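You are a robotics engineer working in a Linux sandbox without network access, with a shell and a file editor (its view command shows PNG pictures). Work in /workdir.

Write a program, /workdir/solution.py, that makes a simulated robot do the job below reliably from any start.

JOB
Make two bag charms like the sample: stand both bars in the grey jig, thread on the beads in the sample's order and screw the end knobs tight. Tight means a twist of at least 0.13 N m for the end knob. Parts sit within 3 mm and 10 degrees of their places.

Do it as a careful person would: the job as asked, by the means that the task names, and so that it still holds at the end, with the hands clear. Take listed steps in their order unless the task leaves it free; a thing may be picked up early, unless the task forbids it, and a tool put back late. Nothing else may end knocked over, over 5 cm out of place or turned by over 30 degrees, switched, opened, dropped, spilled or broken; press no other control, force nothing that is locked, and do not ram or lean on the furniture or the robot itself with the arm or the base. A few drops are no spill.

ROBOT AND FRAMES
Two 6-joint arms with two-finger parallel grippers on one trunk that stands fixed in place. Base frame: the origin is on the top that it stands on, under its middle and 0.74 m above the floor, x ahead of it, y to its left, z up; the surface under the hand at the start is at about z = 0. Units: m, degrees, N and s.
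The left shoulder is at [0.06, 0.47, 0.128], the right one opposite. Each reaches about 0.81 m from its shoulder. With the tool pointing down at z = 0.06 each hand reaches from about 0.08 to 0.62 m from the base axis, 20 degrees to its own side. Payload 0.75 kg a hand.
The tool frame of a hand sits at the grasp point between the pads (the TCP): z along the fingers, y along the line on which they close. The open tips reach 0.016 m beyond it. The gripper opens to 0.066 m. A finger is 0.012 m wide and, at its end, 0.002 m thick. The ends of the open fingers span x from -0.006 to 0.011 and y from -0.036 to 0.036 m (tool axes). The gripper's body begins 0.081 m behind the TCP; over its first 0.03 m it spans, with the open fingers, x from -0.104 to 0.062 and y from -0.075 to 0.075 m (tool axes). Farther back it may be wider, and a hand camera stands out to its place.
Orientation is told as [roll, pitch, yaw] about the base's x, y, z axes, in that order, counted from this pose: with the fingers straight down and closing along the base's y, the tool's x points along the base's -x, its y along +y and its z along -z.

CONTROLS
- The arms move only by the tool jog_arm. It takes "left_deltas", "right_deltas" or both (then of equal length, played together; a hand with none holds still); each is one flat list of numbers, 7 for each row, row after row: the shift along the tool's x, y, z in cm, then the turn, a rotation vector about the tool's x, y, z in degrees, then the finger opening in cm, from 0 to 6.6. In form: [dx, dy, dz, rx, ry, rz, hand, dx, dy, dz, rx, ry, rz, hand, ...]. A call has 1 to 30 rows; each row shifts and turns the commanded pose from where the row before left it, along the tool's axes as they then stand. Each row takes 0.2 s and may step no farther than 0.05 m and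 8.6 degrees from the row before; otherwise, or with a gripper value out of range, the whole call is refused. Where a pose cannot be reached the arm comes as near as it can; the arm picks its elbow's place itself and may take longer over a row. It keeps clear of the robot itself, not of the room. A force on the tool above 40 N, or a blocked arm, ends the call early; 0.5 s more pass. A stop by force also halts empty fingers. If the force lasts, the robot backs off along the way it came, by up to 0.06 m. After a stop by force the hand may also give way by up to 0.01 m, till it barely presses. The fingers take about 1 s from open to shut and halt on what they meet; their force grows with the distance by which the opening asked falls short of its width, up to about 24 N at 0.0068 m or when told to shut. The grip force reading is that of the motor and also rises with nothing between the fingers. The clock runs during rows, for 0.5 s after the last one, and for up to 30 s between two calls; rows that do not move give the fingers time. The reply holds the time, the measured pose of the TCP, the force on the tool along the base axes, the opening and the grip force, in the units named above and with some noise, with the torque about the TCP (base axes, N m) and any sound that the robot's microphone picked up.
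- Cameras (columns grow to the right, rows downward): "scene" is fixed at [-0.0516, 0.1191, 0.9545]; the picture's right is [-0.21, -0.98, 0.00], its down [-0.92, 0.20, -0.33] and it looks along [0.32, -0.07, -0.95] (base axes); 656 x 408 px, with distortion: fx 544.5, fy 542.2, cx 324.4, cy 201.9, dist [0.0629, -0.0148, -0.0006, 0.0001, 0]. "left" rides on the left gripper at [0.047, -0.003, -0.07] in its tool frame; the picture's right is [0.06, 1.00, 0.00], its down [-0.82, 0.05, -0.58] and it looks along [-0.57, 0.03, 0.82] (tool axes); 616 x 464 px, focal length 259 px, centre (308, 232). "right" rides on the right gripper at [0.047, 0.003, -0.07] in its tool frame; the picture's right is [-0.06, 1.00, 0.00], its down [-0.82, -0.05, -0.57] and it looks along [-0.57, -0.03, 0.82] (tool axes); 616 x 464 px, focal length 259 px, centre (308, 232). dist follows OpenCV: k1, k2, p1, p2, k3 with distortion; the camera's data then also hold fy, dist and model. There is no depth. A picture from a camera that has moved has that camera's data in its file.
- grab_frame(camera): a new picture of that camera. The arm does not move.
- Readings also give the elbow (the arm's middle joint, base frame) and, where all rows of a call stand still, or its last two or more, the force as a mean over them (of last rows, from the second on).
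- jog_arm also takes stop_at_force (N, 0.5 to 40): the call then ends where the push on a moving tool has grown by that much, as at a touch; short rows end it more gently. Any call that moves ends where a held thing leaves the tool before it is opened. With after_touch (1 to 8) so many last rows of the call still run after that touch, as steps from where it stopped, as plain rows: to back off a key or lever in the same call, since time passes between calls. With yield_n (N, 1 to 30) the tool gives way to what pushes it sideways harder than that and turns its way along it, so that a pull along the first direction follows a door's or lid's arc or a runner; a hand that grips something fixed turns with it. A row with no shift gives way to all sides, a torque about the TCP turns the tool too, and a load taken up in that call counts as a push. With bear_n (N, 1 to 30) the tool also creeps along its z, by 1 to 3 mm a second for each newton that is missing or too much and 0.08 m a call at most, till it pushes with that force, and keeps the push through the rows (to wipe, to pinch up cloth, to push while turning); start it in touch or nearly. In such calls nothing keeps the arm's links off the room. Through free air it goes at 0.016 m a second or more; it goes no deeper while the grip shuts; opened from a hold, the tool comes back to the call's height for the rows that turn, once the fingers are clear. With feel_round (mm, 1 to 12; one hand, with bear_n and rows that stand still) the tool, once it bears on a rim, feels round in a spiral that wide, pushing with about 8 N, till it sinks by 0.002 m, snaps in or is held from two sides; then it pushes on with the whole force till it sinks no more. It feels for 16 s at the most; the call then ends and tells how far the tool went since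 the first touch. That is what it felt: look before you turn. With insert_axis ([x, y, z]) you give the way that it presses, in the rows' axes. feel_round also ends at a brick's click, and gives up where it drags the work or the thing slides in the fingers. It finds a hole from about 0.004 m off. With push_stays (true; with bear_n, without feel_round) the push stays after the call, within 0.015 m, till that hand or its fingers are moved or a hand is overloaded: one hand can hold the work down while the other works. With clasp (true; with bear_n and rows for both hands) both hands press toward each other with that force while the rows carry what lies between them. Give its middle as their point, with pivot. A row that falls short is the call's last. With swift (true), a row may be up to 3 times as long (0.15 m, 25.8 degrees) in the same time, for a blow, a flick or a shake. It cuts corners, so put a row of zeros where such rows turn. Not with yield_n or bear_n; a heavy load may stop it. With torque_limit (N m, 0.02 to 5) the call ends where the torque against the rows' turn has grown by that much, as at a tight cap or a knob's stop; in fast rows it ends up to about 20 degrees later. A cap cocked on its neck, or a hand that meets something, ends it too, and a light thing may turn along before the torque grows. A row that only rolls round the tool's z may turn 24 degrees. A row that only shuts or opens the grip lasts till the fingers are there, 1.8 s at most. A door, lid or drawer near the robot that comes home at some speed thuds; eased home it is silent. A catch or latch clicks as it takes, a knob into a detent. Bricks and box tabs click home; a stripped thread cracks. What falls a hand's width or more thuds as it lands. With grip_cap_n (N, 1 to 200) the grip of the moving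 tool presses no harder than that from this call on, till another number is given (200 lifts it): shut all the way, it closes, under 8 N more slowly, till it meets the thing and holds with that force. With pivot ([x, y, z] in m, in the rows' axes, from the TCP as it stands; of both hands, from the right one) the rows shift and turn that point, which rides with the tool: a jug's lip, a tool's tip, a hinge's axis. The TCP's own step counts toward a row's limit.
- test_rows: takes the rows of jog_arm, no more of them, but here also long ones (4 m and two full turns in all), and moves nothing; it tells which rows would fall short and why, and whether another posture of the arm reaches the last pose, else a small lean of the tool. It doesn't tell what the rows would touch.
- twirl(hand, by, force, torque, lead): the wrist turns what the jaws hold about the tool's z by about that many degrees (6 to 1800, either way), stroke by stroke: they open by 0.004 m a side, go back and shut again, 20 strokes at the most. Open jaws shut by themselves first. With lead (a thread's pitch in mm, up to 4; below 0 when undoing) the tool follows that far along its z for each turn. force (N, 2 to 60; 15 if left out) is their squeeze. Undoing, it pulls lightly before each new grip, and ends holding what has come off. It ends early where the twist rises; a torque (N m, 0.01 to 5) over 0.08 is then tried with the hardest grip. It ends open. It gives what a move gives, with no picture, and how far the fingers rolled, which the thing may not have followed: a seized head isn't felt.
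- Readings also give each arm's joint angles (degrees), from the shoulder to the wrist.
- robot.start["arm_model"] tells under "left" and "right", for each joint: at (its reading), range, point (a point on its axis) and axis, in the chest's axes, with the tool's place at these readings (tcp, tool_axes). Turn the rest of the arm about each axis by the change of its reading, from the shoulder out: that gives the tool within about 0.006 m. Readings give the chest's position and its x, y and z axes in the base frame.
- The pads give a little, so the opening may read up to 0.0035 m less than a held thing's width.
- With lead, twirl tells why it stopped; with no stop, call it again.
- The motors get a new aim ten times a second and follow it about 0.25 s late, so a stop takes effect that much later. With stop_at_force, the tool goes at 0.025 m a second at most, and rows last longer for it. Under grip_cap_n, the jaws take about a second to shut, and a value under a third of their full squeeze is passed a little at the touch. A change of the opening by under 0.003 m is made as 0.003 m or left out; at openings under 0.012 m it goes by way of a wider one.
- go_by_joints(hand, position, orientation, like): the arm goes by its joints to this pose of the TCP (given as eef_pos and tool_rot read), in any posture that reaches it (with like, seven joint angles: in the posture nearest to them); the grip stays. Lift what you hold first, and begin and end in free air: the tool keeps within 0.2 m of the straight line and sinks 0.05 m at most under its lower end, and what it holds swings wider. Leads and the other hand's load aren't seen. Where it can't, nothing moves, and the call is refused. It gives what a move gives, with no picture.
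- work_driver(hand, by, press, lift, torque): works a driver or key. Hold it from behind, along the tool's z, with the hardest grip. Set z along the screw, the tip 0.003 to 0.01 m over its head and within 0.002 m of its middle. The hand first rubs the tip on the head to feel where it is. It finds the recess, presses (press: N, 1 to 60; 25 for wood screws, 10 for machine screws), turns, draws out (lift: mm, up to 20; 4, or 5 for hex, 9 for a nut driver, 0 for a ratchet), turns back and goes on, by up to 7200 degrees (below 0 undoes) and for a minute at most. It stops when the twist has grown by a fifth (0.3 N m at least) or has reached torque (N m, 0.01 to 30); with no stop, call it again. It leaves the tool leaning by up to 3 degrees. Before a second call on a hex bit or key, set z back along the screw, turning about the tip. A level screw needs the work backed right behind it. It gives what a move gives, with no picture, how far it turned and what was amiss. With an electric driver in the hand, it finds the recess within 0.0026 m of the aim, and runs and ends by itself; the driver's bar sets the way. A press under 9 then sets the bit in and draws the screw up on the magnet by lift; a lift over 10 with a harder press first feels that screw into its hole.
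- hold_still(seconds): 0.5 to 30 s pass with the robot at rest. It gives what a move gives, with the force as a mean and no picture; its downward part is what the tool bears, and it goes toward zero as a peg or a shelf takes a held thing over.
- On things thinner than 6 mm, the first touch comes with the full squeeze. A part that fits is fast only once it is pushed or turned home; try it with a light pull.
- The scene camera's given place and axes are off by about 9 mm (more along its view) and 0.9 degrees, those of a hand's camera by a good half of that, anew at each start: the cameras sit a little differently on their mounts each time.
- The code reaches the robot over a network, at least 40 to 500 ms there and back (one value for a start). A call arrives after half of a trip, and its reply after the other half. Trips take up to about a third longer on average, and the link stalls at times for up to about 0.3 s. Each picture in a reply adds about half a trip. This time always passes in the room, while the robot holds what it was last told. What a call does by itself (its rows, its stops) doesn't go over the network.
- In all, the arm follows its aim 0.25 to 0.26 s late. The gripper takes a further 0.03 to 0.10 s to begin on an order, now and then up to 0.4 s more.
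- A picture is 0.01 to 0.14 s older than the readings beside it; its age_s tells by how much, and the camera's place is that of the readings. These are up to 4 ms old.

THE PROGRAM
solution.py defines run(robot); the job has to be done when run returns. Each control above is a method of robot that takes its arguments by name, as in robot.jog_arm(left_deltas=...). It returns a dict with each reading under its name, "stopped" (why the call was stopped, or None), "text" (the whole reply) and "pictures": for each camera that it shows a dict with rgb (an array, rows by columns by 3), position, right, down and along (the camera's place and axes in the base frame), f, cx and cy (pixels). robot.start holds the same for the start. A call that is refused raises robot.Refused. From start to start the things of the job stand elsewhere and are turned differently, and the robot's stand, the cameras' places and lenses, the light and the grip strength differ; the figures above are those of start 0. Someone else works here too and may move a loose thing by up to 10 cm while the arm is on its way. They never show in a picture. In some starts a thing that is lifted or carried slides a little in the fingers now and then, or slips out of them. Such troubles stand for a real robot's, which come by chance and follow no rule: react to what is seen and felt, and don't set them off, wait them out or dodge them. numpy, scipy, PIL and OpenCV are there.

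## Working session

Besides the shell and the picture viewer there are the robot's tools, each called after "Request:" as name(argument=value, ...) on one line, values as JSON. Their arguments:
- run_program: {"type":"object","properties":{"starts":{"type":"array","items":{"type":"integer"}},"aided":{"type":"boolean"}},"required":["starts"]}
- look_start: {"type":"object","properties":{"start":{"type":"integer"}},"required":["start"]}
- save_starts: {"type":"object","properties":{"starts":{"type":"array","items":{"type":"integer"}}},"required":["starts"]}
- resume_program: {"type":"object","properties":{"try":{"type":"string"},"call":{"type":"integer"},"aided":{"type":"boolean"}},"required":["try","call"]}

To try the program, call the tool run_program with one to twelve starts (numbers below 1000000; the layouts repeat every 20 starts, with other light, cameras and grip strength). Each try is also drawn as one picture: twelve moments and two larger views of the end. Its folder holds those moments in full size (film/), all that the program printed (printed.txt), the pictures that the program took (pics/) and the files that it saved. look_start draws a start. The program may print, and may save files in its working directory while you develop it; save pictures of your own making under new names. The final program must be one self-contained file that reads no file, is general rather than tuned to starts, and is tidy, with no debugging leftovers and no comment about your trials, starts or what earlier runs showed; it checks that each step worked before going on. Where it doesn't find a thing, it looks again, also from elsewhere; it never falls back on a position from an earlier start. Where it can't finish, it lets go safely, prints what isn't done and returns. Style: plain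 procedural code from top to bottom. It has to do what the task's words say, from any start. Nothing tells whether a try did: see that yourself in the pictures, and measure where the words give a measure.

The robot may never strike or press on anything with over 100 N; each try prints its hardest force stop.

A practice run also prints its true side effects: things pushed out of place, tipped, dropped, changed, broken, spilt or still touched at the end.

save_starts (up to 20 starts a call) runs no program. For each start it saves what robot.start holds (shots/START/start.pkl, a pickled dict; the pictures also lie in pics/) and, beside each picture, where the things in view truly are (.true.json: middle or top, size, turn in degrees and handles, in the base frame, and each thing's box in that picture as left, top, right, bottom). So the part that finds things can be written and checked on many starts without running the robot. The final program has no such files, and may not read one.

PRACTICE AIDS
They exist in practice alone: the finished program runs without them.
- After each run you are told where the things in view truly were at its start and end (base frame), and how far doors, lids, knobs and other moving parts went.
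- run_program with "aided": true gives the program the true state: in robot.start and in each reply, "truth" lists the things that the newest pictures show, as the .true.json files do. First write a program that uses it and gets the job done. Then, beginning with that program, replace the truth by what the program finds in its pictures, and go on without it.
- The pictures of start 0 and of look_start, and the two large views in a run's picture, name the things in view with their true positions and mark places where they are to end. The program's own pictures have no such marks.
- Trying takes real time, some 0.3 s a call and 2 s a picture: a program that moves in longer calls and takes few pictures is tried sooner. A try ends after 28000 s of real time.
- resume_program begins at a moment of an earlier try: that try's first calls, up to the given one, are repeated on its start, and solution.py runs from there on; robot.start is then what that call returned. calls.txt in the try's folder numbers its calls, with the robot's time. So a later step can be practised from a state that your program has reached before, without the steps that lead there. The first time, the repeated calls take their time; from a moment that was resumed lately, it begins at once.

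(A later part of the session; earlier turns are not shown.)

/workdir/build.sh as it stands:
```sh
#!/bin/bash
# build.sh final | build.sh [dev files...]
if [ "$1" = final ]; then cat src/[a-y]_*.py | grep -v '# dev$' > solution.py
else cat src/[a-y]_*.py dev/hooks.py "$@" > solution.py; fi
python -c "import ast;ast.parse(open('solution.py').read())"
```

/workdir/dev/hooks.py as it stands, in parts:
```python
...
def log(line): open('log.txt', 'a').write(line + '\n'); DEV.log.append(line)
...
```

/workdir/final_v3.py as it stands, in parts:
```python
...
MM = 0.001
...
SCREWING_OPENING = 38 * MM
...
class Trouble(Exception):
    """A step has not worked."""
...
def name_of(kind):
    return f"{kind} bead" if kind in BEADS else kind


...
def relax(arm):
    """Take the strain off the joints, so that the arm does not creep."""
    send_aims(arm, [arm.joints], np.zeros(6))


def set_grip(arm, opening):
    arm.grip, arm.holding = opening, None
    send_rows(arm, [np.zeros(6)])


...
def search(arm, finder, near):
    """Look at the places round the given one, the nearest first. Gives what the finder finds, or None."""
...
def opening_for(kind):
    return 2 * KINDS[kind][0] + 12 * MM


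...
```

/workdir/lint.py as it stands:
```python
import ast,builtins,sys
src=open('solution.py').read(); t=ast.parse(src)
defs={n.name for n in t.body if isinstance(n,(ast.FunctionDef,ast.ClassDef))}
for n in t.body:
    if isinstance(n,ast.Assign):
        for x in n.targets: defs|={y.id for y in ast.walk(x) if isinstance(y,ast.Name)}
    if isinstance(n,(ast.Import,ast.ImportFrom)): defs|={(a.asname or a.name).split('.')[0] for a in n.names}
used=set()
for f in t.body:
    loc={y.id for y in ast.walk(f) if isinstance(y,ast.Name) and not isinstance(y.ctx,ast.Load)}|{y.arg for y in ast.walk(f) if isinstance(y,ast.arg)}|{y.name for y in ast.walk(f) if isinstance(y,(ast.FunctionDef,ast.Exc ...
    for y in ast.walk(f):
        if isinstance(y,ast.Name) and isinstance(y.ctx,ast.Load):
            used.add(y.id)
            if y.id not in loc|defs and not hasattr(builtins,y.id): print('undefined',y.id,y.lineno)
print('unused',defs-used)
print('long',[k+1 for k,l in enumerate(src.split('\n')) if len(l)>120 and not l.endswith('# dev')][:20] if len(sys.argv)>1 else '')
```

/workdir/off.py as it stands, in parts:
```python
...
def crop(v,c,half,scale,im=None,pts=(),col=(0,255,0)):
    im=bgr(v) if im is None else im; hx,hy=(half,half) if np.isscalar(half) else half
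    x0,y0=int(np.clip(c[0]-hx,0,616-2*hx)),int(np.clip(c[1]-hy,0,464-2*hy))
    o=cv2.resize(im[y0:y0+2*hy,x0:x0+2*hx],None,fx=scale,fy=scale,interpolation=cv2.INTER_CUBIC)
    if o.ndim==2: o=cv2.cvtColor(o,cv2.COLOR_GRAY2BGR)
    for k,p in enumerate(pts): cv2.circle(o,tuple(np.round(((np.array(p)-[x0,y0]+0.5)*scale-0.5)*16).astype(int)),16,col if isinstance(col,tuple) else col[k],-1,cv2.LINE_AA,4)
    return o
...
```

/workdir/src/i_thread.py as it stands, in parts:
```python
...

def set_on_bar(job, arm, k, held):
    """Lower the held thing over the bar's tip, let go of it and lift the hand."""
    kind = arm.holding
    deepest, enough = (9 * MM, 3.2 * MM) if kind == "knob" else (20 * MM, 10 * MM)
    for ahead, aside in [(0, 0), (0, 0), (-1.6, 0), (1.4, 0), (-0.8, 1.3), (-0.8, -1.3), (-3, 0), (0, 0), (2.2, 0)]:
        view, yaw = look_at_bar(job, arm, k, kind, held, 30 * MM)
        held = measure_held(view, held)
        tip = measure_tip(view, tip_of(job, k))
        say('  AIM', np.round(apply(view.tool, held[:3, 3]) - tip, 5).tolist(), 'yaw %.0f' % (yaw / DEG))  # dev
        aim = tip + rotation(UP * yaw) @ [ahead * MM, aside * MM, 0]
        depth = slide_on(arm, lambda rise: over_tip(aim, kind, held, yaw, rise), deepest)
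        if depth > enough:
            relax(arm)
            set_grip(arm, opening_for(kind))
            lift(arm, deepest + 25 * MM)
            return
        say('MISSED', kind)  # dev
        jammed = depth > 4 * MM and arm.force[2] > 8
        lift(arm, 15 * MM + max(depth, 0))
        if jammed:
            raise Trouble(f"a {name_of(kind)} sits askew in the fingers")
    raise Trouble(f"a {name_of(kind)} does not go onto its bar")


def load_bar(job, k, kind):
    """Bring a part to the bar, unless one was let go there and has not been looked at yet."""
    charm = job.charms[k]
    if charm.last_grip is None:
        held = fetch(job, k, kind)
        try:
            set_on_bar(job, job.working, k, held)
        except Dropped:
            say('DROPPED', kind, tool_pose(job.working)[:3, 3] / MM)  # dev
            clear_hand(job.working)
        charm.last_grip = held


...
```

```bash
cd /workdir && python - <<'E'
p='src/i_thread.py'
s=open(p).read()
old=s[s.index('def set_on_bar'):s.index('def load_bar')]
new=old.replace('''    """Lower the held thing over the bar's tip, let go of it and lift the hand."""
''','''    """Lower the held thing over the bar's tip, let go of it and lift the hand.

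    Nothing may draw the bar up with the hand: a bead that binds on it is let go, to right itself,
    and the fingers open well clear of a knob.
    """
''').replace('''        if depth > enough:
            relax(arm)
            set_grip(arm, opening_for(kind))
''','''        binding = depth > 4 * MM and arm.force[2] > 8
        if depth > enough or binding:
            relax(arm)
            set_grip(arm, SCREWING_OPENING if kind == "knob" else opening_for(kind))
''').replace('''        jammed = depth > 4 * MM and arm.force[2] > 8
''','').replace('''        if jammed:
            raise Trouble(f"a {name_of(kind)} sits askew in the fingers")
''','')
open(p,'w').write(s.replace(old,new))
E
./build.sh final && cp solution.py final_v4.py && python lint.py 1; diff final_v3.py final_v4.py
python - <<'E'
import glob,re
for f in sorted(glob.glob('/workdir/runs/0[6-9]*/log.txt')):
    L=open(f).read().split('\n')
    for i,l in enumerate(L):
        if 'MISSED' in l:
            m=re.search(r'at (\S+) miss out/side/up \[(.*?)\].*Fz (\S+) w (\S+)',L[i-1])
            if m:
                d=-(float(m[1])+float(m[2].split()[2]))
                if d>3: print(f.split('/')[3],l[:40],'depth %.1f'%d,'F',m[3],'w',m[4],'|',next((x[x.index(']')+1:][:70] for x in L[i+1:i+9] if 'held' in x or 'TROUBLE' in x or 'DROPPED' in x),''))
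E
```

```text
unused {'run'}
long []
1742c1742,1746
<     """Lower the held thing over the bar's tip, let go of it and lift the hand."""
---
>     """Lower the held thing over the bar's tip, let go of it and lift the hand.
> 
>     Nothing may draw the bar up with the hand: a bead that binds on it is let go, to right itself,
>     and the fingers open well clear of a knob.
>     """
1751c1755,1756
<         if depth > enough:
---
>         binding = depth > 4 * MM and arm.force[2] > 8
>         if depth > enough or binding:
1753c1758
<             set_grip(arm, opening_for(kind))
---
>             set_grip(arm, SCREWING_OPENING if kind == "knob" else opening_for(kind))
1756d1760
<         jammed = depth > 4 * MM and arm.force[2] > 8
1758,1759d1761
<         if jammed:
<             raise Trouble(f"a {name_of(kind)} sits askew in the fingers")
```

Request:
run_program(starts=[190,191,192,193,194,195,196,197,198,199], aided=false)

```text
start 190: the program ran to its end; ended at 1264 s after 855 calls; force stops 0; side effects: none; picture: runs/099_start190/film.png
truly, at the start (base frame, m): beading jig middle [0.175, -0.042, 0.012], turned -76.0 degrees; charm bar middle [0.192, -0.162, 0.055], turned -79.0 degrees; teal bead middle [0.219, 0.236, 0.011], turned 95.0 degrees; white bead middle [0.226, 0.151, 0.009], turned 95.0 degrees; pink bead middle [0.127, 0.228, 0.012], turned 95.0 degrees; yellow bead middle [0.135, 0.143, 0.009], turned 95.0 degrees; blue bead middle [0.131, 0.186, 0.011], turned 95.0 degrees; charm bar middle [0.201, -0.211, 0.055], turned -79.0 degrees; teal bead middle [0.17, 0.275, 0.011], turned 95.0 degrees; white bead middle [0.177, 0.19, 0.009], turned 95.0 degrees; pink bead middle [0.181, 0.147, 0.012], turned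 95.0 degrees; yellow bead middle [0.124, 0.271, 0.009], turned 95.0 degrees; blue bead middle [0.223, 0.193, 0.011], turned 95.0 degrees; end knob middle [0.278, -0.16, 0.008], turned 114.0 degrees; end knob middle [0.281, -0.218, 0.008], turned 6.0 degrees; rack side middle [0.262, -0.455, 0.085], turned -90.0 degrees
truly, at the end (base frame, m): beading jig middle [0.175, -0.042, 0.012], turned -76.0 degrees; charm bar middle [0.167, -0.008, 0.057], turned -79.0 degrees; teal bead middle [0.166, -0.007, 0.04], turned 83.0 degrees; white bead middle [0.166, -0.008, 0.052], turned 71.0 degrees; pink bead middle [0.167, -0.008, 0.065], turned 99.0 degrees; yellow bead middle [0.183, -0.076, 0.078], turned 69.0 degrees; blue bead middle [0.166, -0.009, 0.089], turned 76.0 degrees; charm bar middle [0.183, -0.076, 0.057], turned -79.0 degrees; teal bead middle [0.183, -0.075, 0.04], turned 100.0 degrees; white bead middle [0.183, -0.075, 0.052], turned 79.0 degrees; pink bead middle [0.183, -0.075, 0.065], turned 41.0 degrees; yellow bead middle [0.166, -0.008, 0.078], turned 76.0 degrees; blue bead middle [0.183, -0.075, 0.089], turned 53.0 degrees; end knob middle [0.167, -0.008, 0.104], turned 167.0 degrees; end knob middle [0.183, -0.076, 0.104], turned -29.0 degrees; rack side middle [0.262, -0.455, 0.085], turned -90.0 degrees
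Charm 1 is done.
Charm 2 is done.

start 191: the program ran to its end; ended at 1317 s after 1031 calls; force stops 0; side effects: none; picture: runs/099_start191/film.png
truly, at the start (base frame, m): beading jig middle [0.233, 0.047, 0.012], turned -34.0 degrees; charm bar middle [0.215, -0.09, 0.055], turned -74.0 degrees; teal bead middle [0.331, 0.303, 0.011], turned 80.0 degrees; white bead middle [0.316, 0.219, 0.009], turned 80.0 degrees; pink bead middle [0.241, 0.319, 0.012], turned 80.0 degrees; yellow bead middle [0.226, 0.235, 0.009], turned 80.0 degrees; blue bead middle [0.233, 0.277, 0.011], turned 80.0 degrees; charm bar middle [0.228, -0.138, 0.055], turned -74.0 degrees; teal bead middle [0.294, 0.354, 0.011], turned 80.0 degrees; white bead middle [0.279, 0.269, 0.009], turned 80.0 degrees; pink bead middle [0.271, 0.227, 0.012], turned 80.0 degrees; yellow bead middle [0.248, 0.362, 0.009], turned 80.0 degrees; blue bead middle [0.324, 0.261, 0.011], turned 80.0 degrees; end knob middle [0.362, 0.05, 0.008], turned 63.0 degrees; end knob middle [0.299, -0.194, 0.008], turned 66.0 degrees; bar holder middle [0.222, -0.114, 0.011], turned -74.0 degrees
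truly, at the end (base frame, m): beading jig middle [0.233, 0.047, 0.012], turned -34.0 degrees; pink bead middle [0.204, 0.067, 0.065], turned 87.0 degrees; blue bead middle [0.204, 0.067, 0.089], turned 17.0 degrees; charm bar middle [0.204, 0.067, 0.057], turned -37.0 degrees; teal bead middle [0.204, 0.066, 0.04], turned 4.0 degrees; white bead middle [0.204, 0.066, 0.052], turned 48.0 degrees; pink bead middle [0.262, 0.027, 0.065], turned 70.0 degrees; yellow bead middle [0.204, 0.067, 0.078], turned 9.0 degrees; blue bead middle [0.262, 0.028, 0.089], turned 37.0 degrees; end knob middle [0.262, 0.028, 0.104], turned -11.0 degrees; end knob middle [0.204, 0.067, 0.104], turned -115.0 degrees; rack side middle [0.312, -0.425, 0.085], turned -90.0 degrees; rack side middle [0.312, -0.355, 0.085], turned -90.0 degrees; side holder middle [0.31, -0.39, 0.011], turned -90.0 degrees; purple bead middle [0.337, 0.342, 0.011], turned 79.0 degrees; rack peg middle [0.333, -0.265, 0.039], turned 90.0 degrees
Charm 1 is done.
Charm 2 is done.

start 192: the program ran to its end; ended at 1074 s after 844 calls; force stops 0; side effects: none; picture: runs/099_start192/film.png
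truly, at the start (base frame, m): beading jig middle [0.159, -0.142, 0.012], turned -95.0 degrees; charm bar middle [0.302, -0.057, 0.055], turned -73.0 degrees; teal bead middle [0.246, 0.192, 0.011], turned 72.0 degrees; white bead middle [0.221, 0.109, 0.009], turned 72.0 degrees; pink bead middle [0.159, 0.219, 0.012], turned 72.0 degrees; yellow bead middle [0.133, 0.137, 0.009], turned 72.0 degrees; blue bead middle [0.146, 0.178, 0.011], turned 72.0 degrees; charm bar middle [0.317, -0.105, 0.055], turned -73.0 degrees; teal bead middle [0.216, 0.246, 0.011], turned 72.0 degrees; white bead middle [0.19, 0.164, 0.009], turned 72.0 degrees; pink bead middle [0.177, 0.123, 0.012], turned 72.0 degrees; yellow bead middle [0.172, 0.26, 0.009], turned 72.0 degrees; blue bead middle [0.234, 0.151, 0.011], turned 72.0 degrees; end knob middle [0.247, -0.172, 0.008], turned 104.0 degrees; end knob middle [0.2, -0.29, 0.008], turned 171.0 degrees; sample charm middle [0.421, -0.007, 0.075], turned -69.0 degrees
truly, at the end (base frame, m): beading jig middle [0.159, -0.142, 0.012], turned -95.0 degrees; charm bar middle [0.162, -0.107, 0.057], turned -98.0 degrees; teal bead middle [0.162, -0.108, 0.04], turned 106.0 degrees; white bead middle [0.156, -0.177, 0.052], turned 114.0 degrees; pink bead middle [0.162, -0.106, 0.065], turned 32.0 degrees; yellow bead middle [0.156, -0.177, 0.078], turned 100.0 degrees; blue bead middle [0.156, -0.176, 0.089], turned 91.0 degrees; charm bar middle [0.156, -0.176, 0.057], turned -98.0 degrees; teal bead middle [0.156, -0.177, 0.04], turned 87.0 degrees; white bead middle [0.162, -0.106, 0.052], turned 74.0 degrees; pink bead middle [0.156, -0.176, 0.065], turned 94.0 degrees; yellow bead middle [0.163, -0.107, 0.078], turned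 43.0 degrees; blue bead middle [0.162, -0.107, 0.089], turned 55.0 degrees; end knob middle [0.156, -0.176, 0.104], turned 72.0 degrees; end knob middle [0.162, -0.107, 0.104], turned 17.0 degrees; rack side middle [0.312, -0.455, 0.085], turned -90.0 degrees
Trying again, as the jig cannot be measured.
Charm 1 is done.
Charm 2 is done.

start 193: the program ran to its end; ended at 1020 s after 793 calls; force stops 0; side effects: none; picture: runs/099_start193/film.png
truly, at the start (base frame, m): beading jig middle [0.245, -0.017, 0.012], turned 177.0 degrees; charm bar middle [0.352, -0.183, 0.055], turned -66.0 degrees; teal bead middle [0.289, 0.223, 0.011], turned 127.0 degrees; white bead middle [0.34, 0.155, 0.009], turned 127.0 degrees; pink bead middle [0.215, 0.168, 0.012], turned 127.0 degrees; yellow bead middle [0.267, 0.099, 0.009], turned 127.0 degrees; blue bead middle [0.241, 0.134, 0.011], turned 127.0 degrees; charm bar middle [0.372, -0.228, 0.055], turned -66.0 degrees; teal bead middle [0.226, 0.23, 0.011], turned 127.0 degrees; white bead middle [0.278, 0.161, 0.009], turned 127.0 degrees; pink bead middle [0.304, 0.127, 0.012], turned 127.0 degrees; yellow bead middle [0.189, 0.202, 0.009], turned 127.0 degrees; blue bead middle [0.315, 0.189, 0.011], turned 127.0 degrees; end knob middle [0.161, -0.094, 0.008], turned 157.0 degrees; end knob middle [0.261, -0.288, 0.008], turned 169.0 degrees; sample charm middle [0.395, -0.066, 0.075], turned -119.0 degrees
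truly, at the end (base frame, m): beading jig middle [0.245, -0.017, 0.012], turned 176.0 degrees; charm bar middle [0.21, -0.015, 0.057], turned -5.0 degrees; teal bead middle [0.209, -0.015, 0.04], turned 85.0 degrees; white bead middle [0.209, -0.015, 0.052], turned 106.0 degrees; pink bead middle [0.209, -0.015, 0.065], turned 150.0 degrees; yellow bead middle [0.209, -0.015, 0.078], turned 63.0 degrees; blue bead middle [0.279, -0.019, 0.089], turned 103.0 degrees; charm bar middle [0.28, -0.019, 0.057], turned -6.0 degrees; teal bead middle [0.28, -0.019, 0.04], turned 128.0 degrees; white bead middle [0.279, -0.019, 0.052], turned 112.0 degrees; pink bead middle [0.279, -0.019, 0.065], turned 152.0 degrees; yellow bead middle [0.279, -0.019, 0.078], turned 108.0 degrees; blue bead middle [0.21, -0.015, 0.089], turned 84.0 degrees; end knob middle [0.28, -0.019, 0.104], turned -40.0 degrees; end knob middle [0.21, -0.015, 0.104], turned 157.0 degrees; rack side middle [0.312, -0.455, 0.085], turned -90.0 degrees
Charm 1 is done.
Charm 2 is done.

start 194: the program ran to its end; ended at 1357 s after 820 calls; force stops 0; side effects: none; picture: runs/099_start194/film.png
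truly, at the start (base frame, m): beading jig middle [0.168, -0.04, 0.012], turned -30.0 degrees; charm bar middle [0.224, -0.158, 0.055], turned -57.0 degrees; teal bead middle [0.46, 0.189, 0.011], turned 85.0 degrees; white bead middle [0.452, 0.104, 0.009], turned 85.0 degrees; pink bead middle [0.368, 0.198, 0.012], turned 85.0 degrees; yellow bead middle [0.36, 0.112, 0.009], turned 85.0 degrees; blue bead middle [0.364, 0.155, 0.011], turned 85.0 degrees; charm bar middle [0.251, -0.2, 0.055], turned -57.0 degrees; teal bead middle [0.418, 0.236, 0.011], turned 85.0 degrees; white bead middle [0.41, 0.151, 0.009], turned 85.0 degrees; pink bead middle [0.406, 0.108, 0.012], turned 85.0 degrees; yellow bead middle [0.372, 0.24, 0.009], turned 85.0 degrees; blue bead middle [0.456, 0.146, 0.011], turned 85.0 degrees; end knob middle [0.383, -0.103, 0.008], turned 164.0 degrees; end knob middle [0.306, -0.315, 0.008], turned 171.0 degrees; red bead middle [0.414, 0.193, 0.012], turned 85.0 degrees
truly, at the end (base frame, m): beading jig middle [0.168, -0.04, 0.012], turned -30.0 degrees; charm bar middle [0.138, -0.022, 0.057], turned 148.0 degrees; teal bead middle [0.138, -0.023, 0.04], turned 47.0 degrees; white bead middle [0.198, -0.057, 0.052], turned 65.0 degrees; pink bead middle [0.198, -0.057, 0.065], turned 67.0 degrees; yellow bead middle [0.138, -0.023, 0.078], turned 51.0 degrees; blue bead middle [0.138, -0.022, 0.089], turned 25.0 degrees; charm bar middle [0.198, -0.057, 0.057], turned -33.0 degrees; teal bead middle [0.199, -0.057, 0.04], turned 92.0 degrees; white bead middle [0.138, -0.023, 0.052], turned 57.0 degrees; pink bead middle [0.138, -0.022, 0.065], turned 37.0 degrees; yellow bead middle [0.199, -0.057, 0.078], turned 33.0 degrees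; blue bead middle [0.198, -0.057, 0.089], turned 47.0 degrees; end knob middle [0.138, -0.022, 0.104], turned -31.0 degrees; end knob middle [0.198, -0.057, 0.104], turned 70.0 degrees; rack side middle [0.312, -0.455, 0.085], turned -90.0 degrees
Charm 1 is done.
Charm 2 is done.

start 195: the program ran to its end; ended at 1082 s after 841 calls; force stops 0; side effects: none; picture: runs/099_start195/film.png
truly, at the start (base frame, m): beading jig middle [0.206, -0.055, 0.012], turned -160.0 degrees; charm bar middle [0.175, -0.171, 0.055], turned -122.0 degrees; teal bead middle [0.246, 0.179, 0.011], turned 117.0 degrees; white bead middle [0.285, 0.102, 0.009], turned 117.0 degrees; pink bead middle [0.164, 0.137, 0.012], turned 117.0 degrees; yellow bead middle [0.203, 0.061, 0.009], turned 117.0 degrees; blue bead middle [0.183, 0.099, 0.011], turned 117.0 degrees; charm bar middle [0.148, -0.214, 0.055], turned -122.0 degrees; teal bead middle [0.185, 0.196, 0.011], turned 117.0 degrees; white bead middle [0.224, 0.12, 0.009], turned 117.0 degrees; pink bead middle [0.244, 0.081, 0.012], turned 117.0 degrees; yellow bead middle [0.144, 0.176, 0.009], turned 117.0 degrees; blue bead middle [0.265, 0.141, 0.011], turned 117.0 degrees; end knob middle [0.246, -0.198, 0.008], turned -50.0 degrees; end knob middle [0.326, -0.271, 0.008], turned 51.0 degrees; sample charm middle [0.402, -0.021, 0.075], turned -126.0 degrees
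truly, at the end (base frame, m): beading jig middle [0.206, -0.055, 0.012], turned -160.0 degrees; charm bar middle [0.239, -0.042, 0.057], turned -161.0 degrees; teal bead middle [0.24, -0.042, 0.04], turned 96.0 degrees; white bead middle [0.239, -0.043, 0.052], turned 82.0 degrees; pink bead middle [0.239, -0.042, 0.065], turned 87.0 degrees; yellow bead middle [0.24, -0.042, 0.078], turned -103.0 degrees; blue bead middle [0.239, -0.042, 0.089], turned 101.0 degrees; charm bar middle [0.173, -0.067, 0.057], turned -162.0 degrees; teal bead middle [0.173, -0.068, 0.04], turned 136.0 degrees; white bead middle [0.173, -0.068, 0.052], turned 178.0 degrees; pink bead middle [0.173, -0.067, 0.065], turned 104.0 degrees; yellow bead middle [0.173, -0.067, 0.078], turned 108.0 degrees; blue bead middle [0.174, -0.068, 0.089], turned 105.0 degrees; end knob middle [0.173, -0.067, 0.104], turned -69.0 degrees; end knob middle [0.239, -0.042, 0.104], turned 41.0 degrees; rack side middle [0.312, -0.455, 0.085], turned -90.0 degrees
Charm 1 is done.
Charm 2 is done.

start 196: the program ran to its end; ended at 1140 s after 810 calls; force stops 0; side effects: none; picture: runs/099_start196/film.png
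truly, at the start (base frame, m): beading jig middle [0.165, -0.053, 0.012], turned 26.0 degrees; charm bar middle [0.148, -0.155, 0.055], turned -101.0 degrees; teal bead middle [0.248, 0.149, 0.011], turned 58.0 degrees; white bead middle [0.203, 0.076, 0.009], turned 58.0 degrees; pink bead middle [0.17, 0.197, 0.012], turned 58.0 degrees; yellow bead middle [0.125, 0.125, 0.009], turned 58.0 degrees; blue bead middle [0.148, 0.161, 0.011], turned 58.0 degrees; charm bar middle [0.139, -0.204, 0.055], turned -101.0 degrees; teal bead middle [0.232, 0.21, 0.011], turned 58.0 degrees; white bead middle [0.187, 0.137, 0.009], turned 58.0 degrees; pink bead middle [0.164, 0.1, 0.012], turned 58.0 degrees; yellow bead middle [0.193, 0.234, 0.009], turned 58.0 degrees; blue bead middle [0.226, 0.112, 0.011], turned 58.0 degrees; end knob middle [0.248, -0.292, 0.008], turned -85.0 degrees; sample charm middle [0.409, -0.093, 0.075], turned -59.0 degrees; purple bead middle [0.271, 0.185, 0.011], turned 58.0 degrees
truly, at the end (base frame, m): beading jig middle [0.165, -0.053, 0.012], turned 25.0 degrees; charm bar middle [0.197, -0.038, 0.057], turned -157.0 degrees; teal bead middle [0.197, -0.038, 0.04], turned 89.0 degrees; white bead middle [0.197, -0.038, 0.052], turned -99.0 degrees; pink bead middle [0.197, -0.037, 0.065], turned 39.0 degrees; yellow bead middle [0.197, -0.037, 0.078], turned 157.0 degrees; blue bead middle [0.134, -0.068, 0.089], turned 39.0 degrees; charm bar middle [0.134, -0.068, 0.057], turned -157.0 degrees; teal bead middle [0.134, -0.068, 0.04], turned 75.0 degrees; white bead middle [0.134, -0.067, 0.052], turned 56.0 degrees; pink bead middle [0.133, -0.068, 0.065], turned 31.0 degrees; yellow bead middle [0.134, -0.068, 0.078],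 turned 43.0 degrees; blue bead middle [0.197, -0.037, 0.089], turned 33.0 degrees; end knob middle [0.134, -0.068, 0.104], turned 17.0 degrees; end knob middle [0.197, -0.038, 0.104], turned -137.0 degrees; rack side middle [0.262, -0.455, 0.085], turned -90.0 degrees
Charm 1 is done.
Charm 2 is done.

start 197: the program ran to its end; ended at 1198 s after 824 calls; force stops 0; side effects: none; picture: runs/099_start197/film.png
truly, at the start (base frame, m): beading jig middle [0.201, -0.018, 0.012], turned -175.0 degrees; charm bar middle [0.275, -0.114, 0.055], turned -73.0 degrees; teal bead middle [0.357, 0.29, 0.011], turned 113.0 degrees; white bead middle [0.391, 0.211, 0.009], turned 113.0 degrees; pink bead middle [0.272, 0.253, 0.012], turned 113.0 degrees; yellow bead middle [0.306, 0.174, 0.009], turned 113.0 degrees; blue bead middle [0.289, 0.214, 0.011], turned 113.0 degrees; charm bar middle [0.29, -0.161, 0.055], turned -73.0 degrees; teal bead middle [0.298, 0.311, 0.011], turned 113.0 degrees; white bead middle [0.332, 0.232, 0.009], turned 113.0 degrees; pink bead middle [0.349, 0.192, 0.012], turned 113.0 degrees; yellow bead middle [0.255, 0.293, 0.009], turned 113.0 degrees; blue bead middle [0.374, 0.25, 0.011], turned 113.0 degrees; end knob middle [0.383, -0.102, 0.008], turned 97.0 degrees; end knob middle [0.211, -0.131, 0.008], turned 79.0 degrees; rack side middle [0.312, -0.475, 0.085], turned -90.0 degrees
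truly, at the end (base frame, m): beading jig middle [0.201, -0.018, 0.012], turned -175.0 degrees; charm bar middle [0.236, -0.015, 0.057], turned -177.0 degrees; teal bead middle [0.166, -0.022, 0.04], turned 78.0 degrees; white bead middle [0.166, -0.022, 0.052], turned 61.0 degrees; pink bead middle [0.166, -0.021, 0.065], turned 79.0 degrees; yellow bead middle [0.166, -0.022, 0.078], turned 80.0 degrees; blue bead middle [0.235, -0.015, 0.089], turned 68.0 degrees; charm bar middle [0.166, -0.021, 0.057], turned -175.0 degrees; teal bead middle [0.235, -0.015, 0.04], turned 91.0 degrees; white bead middle [0.235, -0.015, 0.052], turned 88.0 degrees; pink bead middle [0.235, -0.015, 0.065], turned 71.0 degrees; yellow bead middle [0.235, -0.015, 0.078], turned 63.0 degrees; blue bead middle [0.166, -0.022, 0.089], turned 24.0 degrees; end knob middle [0.236, -0.015, 0.104], turned 178.0 degrees; end knob middle [0.166, -0.021, 0.104], turned 77.0 degrees; rack side middle [0.312, -0.405, 0.085], turned -90.0 degrees
Charm 1 is done.
Charm 2 is done.

start 198: the program ran to its end; ended at 1427 s after 947 calls; force stops 0; side effects: none; picture: runs/099_start198/film.png
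truly, at the start (base frame, m): beading jig middle [0.291, -0.018, 0.012], turned -105.0 degrees; charm bar middle [0.308, -0.186, 0.055], turned -78.0 degrees; teal bead middle [0.27, 0.211, 0.011], turned 67.0 degrees; white bead middle [0.237, 0.131, 0.009], turned 67.0 degrees; pink bead middle [0.185, 0.246, 0.012], turned 67.0 degrees; yellow bead middle [0.152, 0.167, 0.009], turned 67.0 degrees; blue bead middle [0.169, 0.206, 0.011], turned 67.0 degrees; charm bar middle [0.319, -0.235, 0.055], turned -78.0 degrees; teal bead middle [0.244, 0.268, 0.011], turned 67.0 degrees; white bead middle [0.211, 0.189, 0.009], turned 67.0 degrees; pink bead middle [0.194, 0.149, 0.012], turned 67.0 degrees; yellow bead middle [0.202, 0.286, 0.009], turned 67.0 degrees; blue bead middle [0.253, 0.171, 0.011], turned 67.0 degrees; end knob middle [0.173, -0.094, 0.008], turned -87.0 degrees; end knob middle [0.036, -0.264, 0.008], turned -16.0 degrees; sample charm middle [0.424, -0.033, 0.075], turned -72.0 degrees
truly, at the end (base frame, m): beading jig middle [0.291, -0.018, 0.012], turned -105.0 degrees; charm bar middle [0.3, 0.016, 0.057], turned -107.0 degrees; teal bead middle [0.3, 0.016, 0.04], turned 71.0 degrees; white bead middle [0.3, 0.016, 0.052], turned 84.0 degrees; pink bead middle [0.282, -0.052, 0.065], turned 69.0 degrees; yellow bead middle [0.3, 0.016, 0.078], turned 63.0 degrees; blue bead middle [0.282, -0.051, 0.089], turned 59.0 degrees; charm bar middle [0.282, -0.051, 0.057], turned -107.0 degrees; teal bead middle [0.282, -0.052, 0.04], turned 94.0 degrees; white bead middle [0.281, -0.051, 0.052], turned 105.0 degrees; pink bead middle [0.3, 0.016, 0.065], turned 141.0 degrees; yellow bead middle [0.282, -0.052, 0.078], turned 38.0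 degrees; blue bead middle [0.301, 0.016, 0.089], turned 39.0 degrees; end knob middle [0.3, 0.016, 0.104], turned -162.0 degrees; end knob middle [0.282, -0.051, 0.104], turned -112.0 degrees; rack side middle [0.262, -0.455, 0.085], turned -90.0 degrees
Charm 1 is done.
Charm 2 is done.

start 199: the program ran to its end; ended at 1114 s after 824 calls; force stops 0; side effects: none; picture: runs/099_start199/film.png
truly, at the start (base frame, m): beading jig middle [0.237, -0.041, 0.012], turned 122.0 degrees; charm bar middle [0.246, -0.213, 0.055], turned -98.0 degrees; teal bead middle [0.245, 0.196, 0.011], turned 88.0 degrees; white bead middle [0.242, 0.11, 0.009], turned 88.0 degrees; pink bead middle [0.153, 0.199, 0.012], turned 88.0 degrees; yellow bead middle [0.15, 0.113, 0.009], turned 88.0 degrees; blue bead middle [0.152, 0.156, 0.011], turned 88.0 degrees; charm bar middle [0.239, -0.263, 0.055], turned -98.0 degrees; teal bead middle [0.2, 0.24, 0.011], turned 88.0 degrees; white bead middle [0.198, 0.154, 0.009], turned 88.0 degrees; pink bead middle [0.196, 0.111, 0.012], turned 88.0 degrees; yellow bead middle [0.154, 0.242, 0.009], turned 88.0 degrees; blue bead middle [0.244, 0.153, 0.011], turned 88.0 degrees; end knob middle [0.288, -0.15, 0.008], turned -26.0 degrees; end knob middle [0.327, -0.283, 0.008], turned -123.0 degrees; sample charm middle [0.454, -0.013, 0.075], turned -98.0 degrees
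truly, at the end (base frame, m): beading jig middle [0.237, -0.041, 0.012], turned 122.0 degrees; charm bar middle [0.219, -0.011, 0.057], turned -61.0 degrees; teal bead middle [0.219, -0.011, 0.04], turned 71.0 degrees; white bead middle [0.255, -0.071, 0.052], turned 90.0 degrees; pink bead middle [0.218, -0.011, 0.065], turned 131.0 degrees; yellow bead middle [0.255, -0.07, 0.078], turned 80.0 degrees; blue bead middle [0.255, -0.071, 0.089], turned 77.0 degrees; charm bar middle [0.255, -0.07, 0.057], turned 119.0 degrees; teal bead middle [0.255, -0.07, 0.04], turned 81.0 degrees; white bead middle [0.219, -0.011, 0.052], turned 114.0 degrees; pink bead middle [0.255, -0.071, 0.065], turned 124.0 degrees; yellow bead middle [0.219, -0.011, 0.078], turned 71.0 degrees; blue bead middle [0.218, -0.011, 0.089], turned 59.0 degrees; end knob middle [0.255, -0.07, 0.104], turned -1.0 degrees; end knob middle [0.219, -0.011, 0.104], turned 141.0 degrees; rack side middle [0.312, -0.455, 0.085], turned -90.0 degrees
Charm 1 is done.
Charm 2 is done.
```

```bash
cd /workdir && cmp solution.py final_v4.py && cmp solution.py runs/099_start190/solution.py && echo same && python - <<'E'
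import glob
from PIL import Image, ImageDraw
num=lambda p:int(p.split('/')[-1].split('_')[0])
rows=[]
for s in range(190,200):
    f=sorted(glob.glob(f'runs/099_start{s}/pics/*.png'), key=num)[3:]
    out=[[f[0]]]
    for p in f[1:]:
        q=out[-1][-1]
        if num(p)-num(q)>9 or p.split('_')[-1]!=q.split('_')[-1]: out.append([p])
        else: out[-1].append(p)
    print(s,len(f),' '.join(f"{g[0].split('_')[-1][0]}{len(g)}@{num(g[0])}" for g in out))
    for i,g in enumerate(out):
        if i>6 and (len(g)>7 or (len(g)<5 and num(g[0])<430)): rows.append((s,(g+out[i+1][:1]) if len(g)>7 else out[i-1][-3:]+g+out[i+1][:3]))
    if s==191: rows.insert(0,(s,[g[0] for g in out[-4:]]+out[-1][-1:]))
rows=[(s,g[i:i+12]) for s,g in rows for i in range(0,len(g),12)][:11]
W,H=165,140
im=Image.new('RGB',(W*12,H*len(rows))); d=ImageDraw.Draw(im)
for r,(s,g) in enumerate(rows):
    for c,p in enumerate(g):
        im.paste(Image.open(p).convert('RGB').crop((158,60,458,315)).resize((W,H)),(c*W,r*H))
        d.text((c*W+2,r*H+2),f"{s} {p.split('/')[-1][:-4]}",fill=(255,0,0))
im.save('v/extra2.png')
E
```

```text
same
190 113 r16@4 l12@46 r2@78 r2@90 r3@107 r2@122 r1@139 l5@143 l6@172 l6@202 l6@233 l6@264 l7@292 l6@324 l6@351 l6@382 l6@412 l1@443 r5@447 r1@471 r6@684 r1@712 r1@911
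191 112 r16@4 l12@46 r2@78 r2@90 r3@107 r2@125 r1@141 l5@146 l6@174 l6@204 l6@235 l6@265 l6@296 l6@326 l6@357 l6@386 l6@416 l1@446 r5@450 r1@475 r6@696 l1@726 l1@1090
192 132 r19@4 l12@52 r2@84 r2@96 r3@113 r2@127 r1@144 l6@148 l6@181 l9@212 l8@251 l6@286 l14@316 l6@372 l6@401 l8@430 l6@462 l1@491 r5@495 r1@521 r7@695 r1@725 r1@899
193 119 r22@4 l12@60 r2@92 r2@104 r3@121 r2@136 r1@152 l5@156 l6@181 l6@210 l6@240 l6@271 l6@298 l6@328 l6@359 l6@389 l6@419 l1@451 r6@455 r1@483 r6@645 r1@673 r1@847
194 113 r16@4 l12@47 r2@80 r2@93 r3@109 r2@125 r1@142 l5@147 l6@174 l6@202 l6@231 l6@262 l6@290 l6@322 l6@350 l6@380 l6@411 l1@442 r5@445 r1@470 r7@634 r1@663 r1@877
195 117 r16@4 l12@46 r2@78 r2@92 r3@109 r2@124 r1@140 l5@144 l6@172 l6@200 l7@230 l6@262 l6@290 l1@315 l7@332 l6@361 l6@388 l7@419 l1@448 r5@451 r1@478 r7@658 r1@685 r1@896
196 114 r16@4 l12@46 r2@78 r2@90 r3@107 r2@122 r1@139 l5@143 l6@171 l6@201 l8@230 l6@265 l6@293 l6@323 l6@356 l6@385 l6@414 l1@440 r5@443 r1@468 r6@667 r1@695 r1@866
197 115 r16@4 l12@46 r2@79 r2@91 r3@108 r2@123 r1@140 l5@143 l7@173 l6@203 l6@234 l6@267 l6@299 l6@329 l6@359 l7@391 l6@423 l1@452 r6@455 r1@481 r6@680 r1@708 r1@880
198 117 r18@3 l12@51 r2@84 r2@96 r3@113 r2@128 r1@144 l5@148 l6@177 l9@207 l6@245 l6@277 l6@307 l6@335 l6@364 l6@394 l6@424 l1@452 r5@455 r1@480 r6@709 r1@738 r1@1006
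199 115 r16@3 l12@47 r2@79 r2@91 r3@108 r2@126 r1@142 l5@146 l6@174 l7@207 l6@241 l6@270 l6@300 l6@329 l6@357 l6@388 l7@419 l1@448 r5@452 r1@477 r7@674 r1@702 r1@880
```

View /workdir/v/extra2.png

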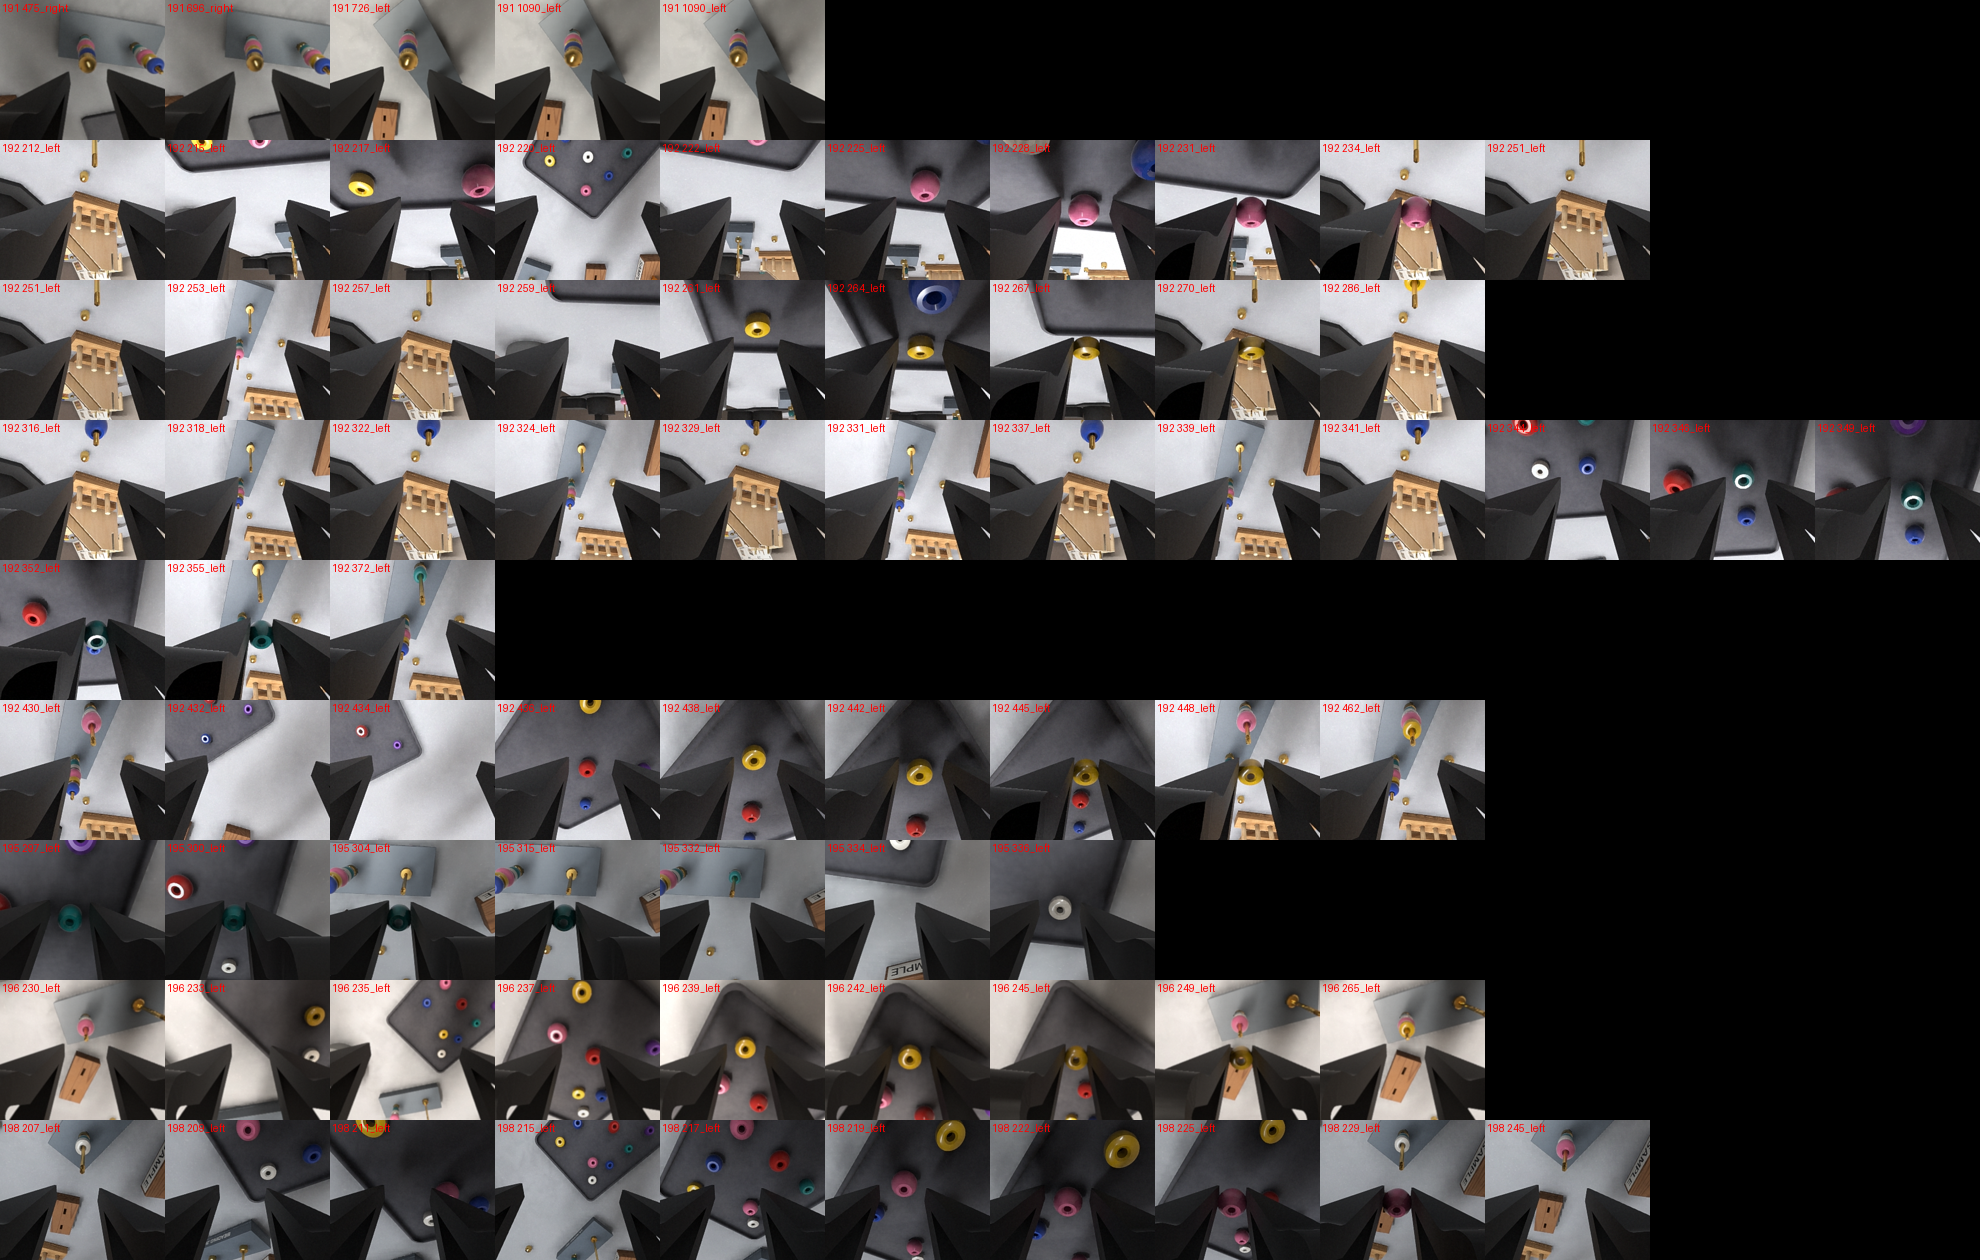

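View /workdir/runs/099_start191/film.png

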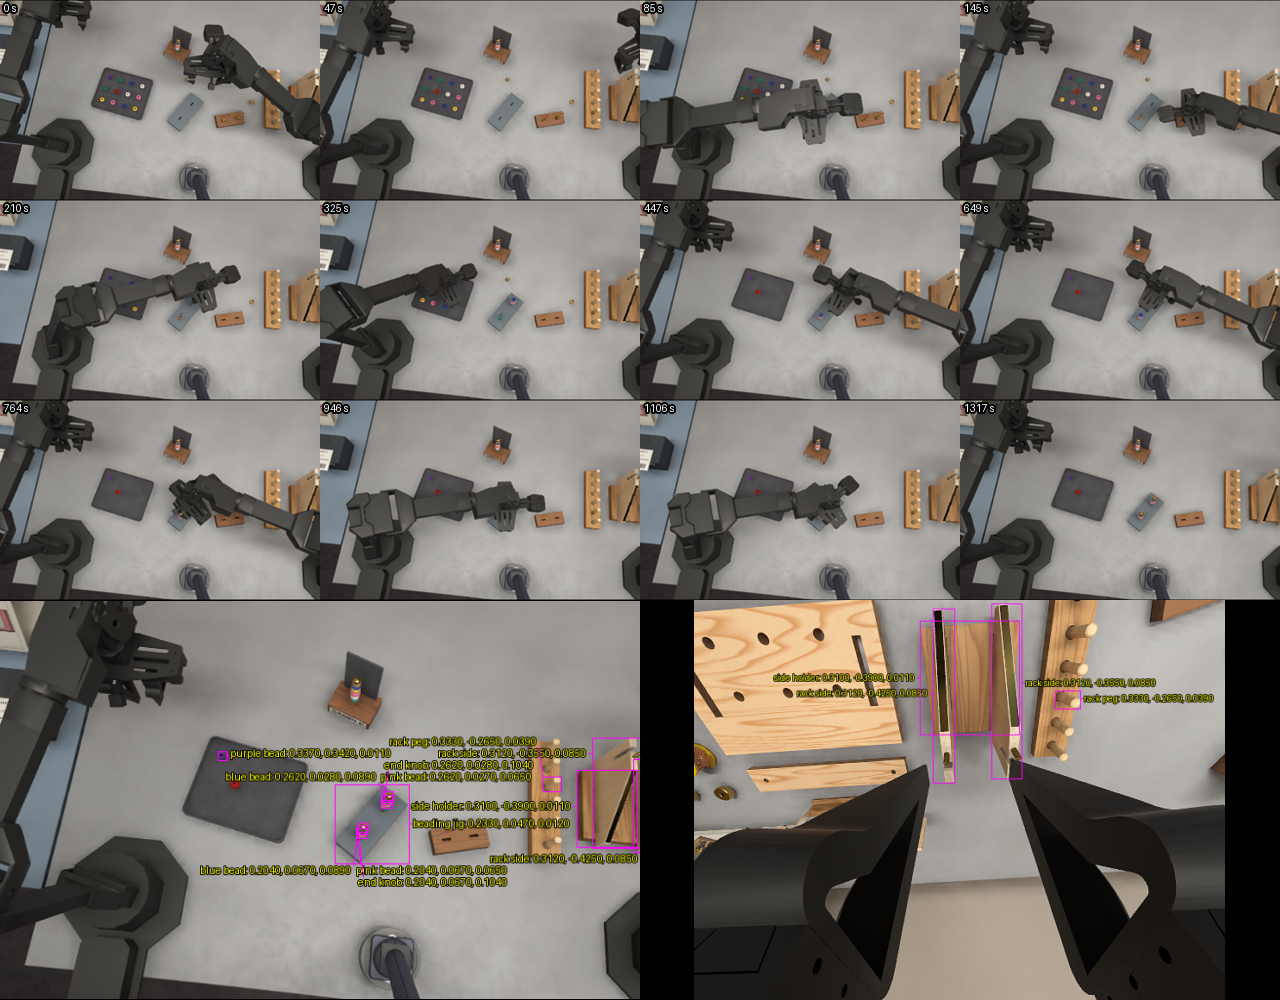

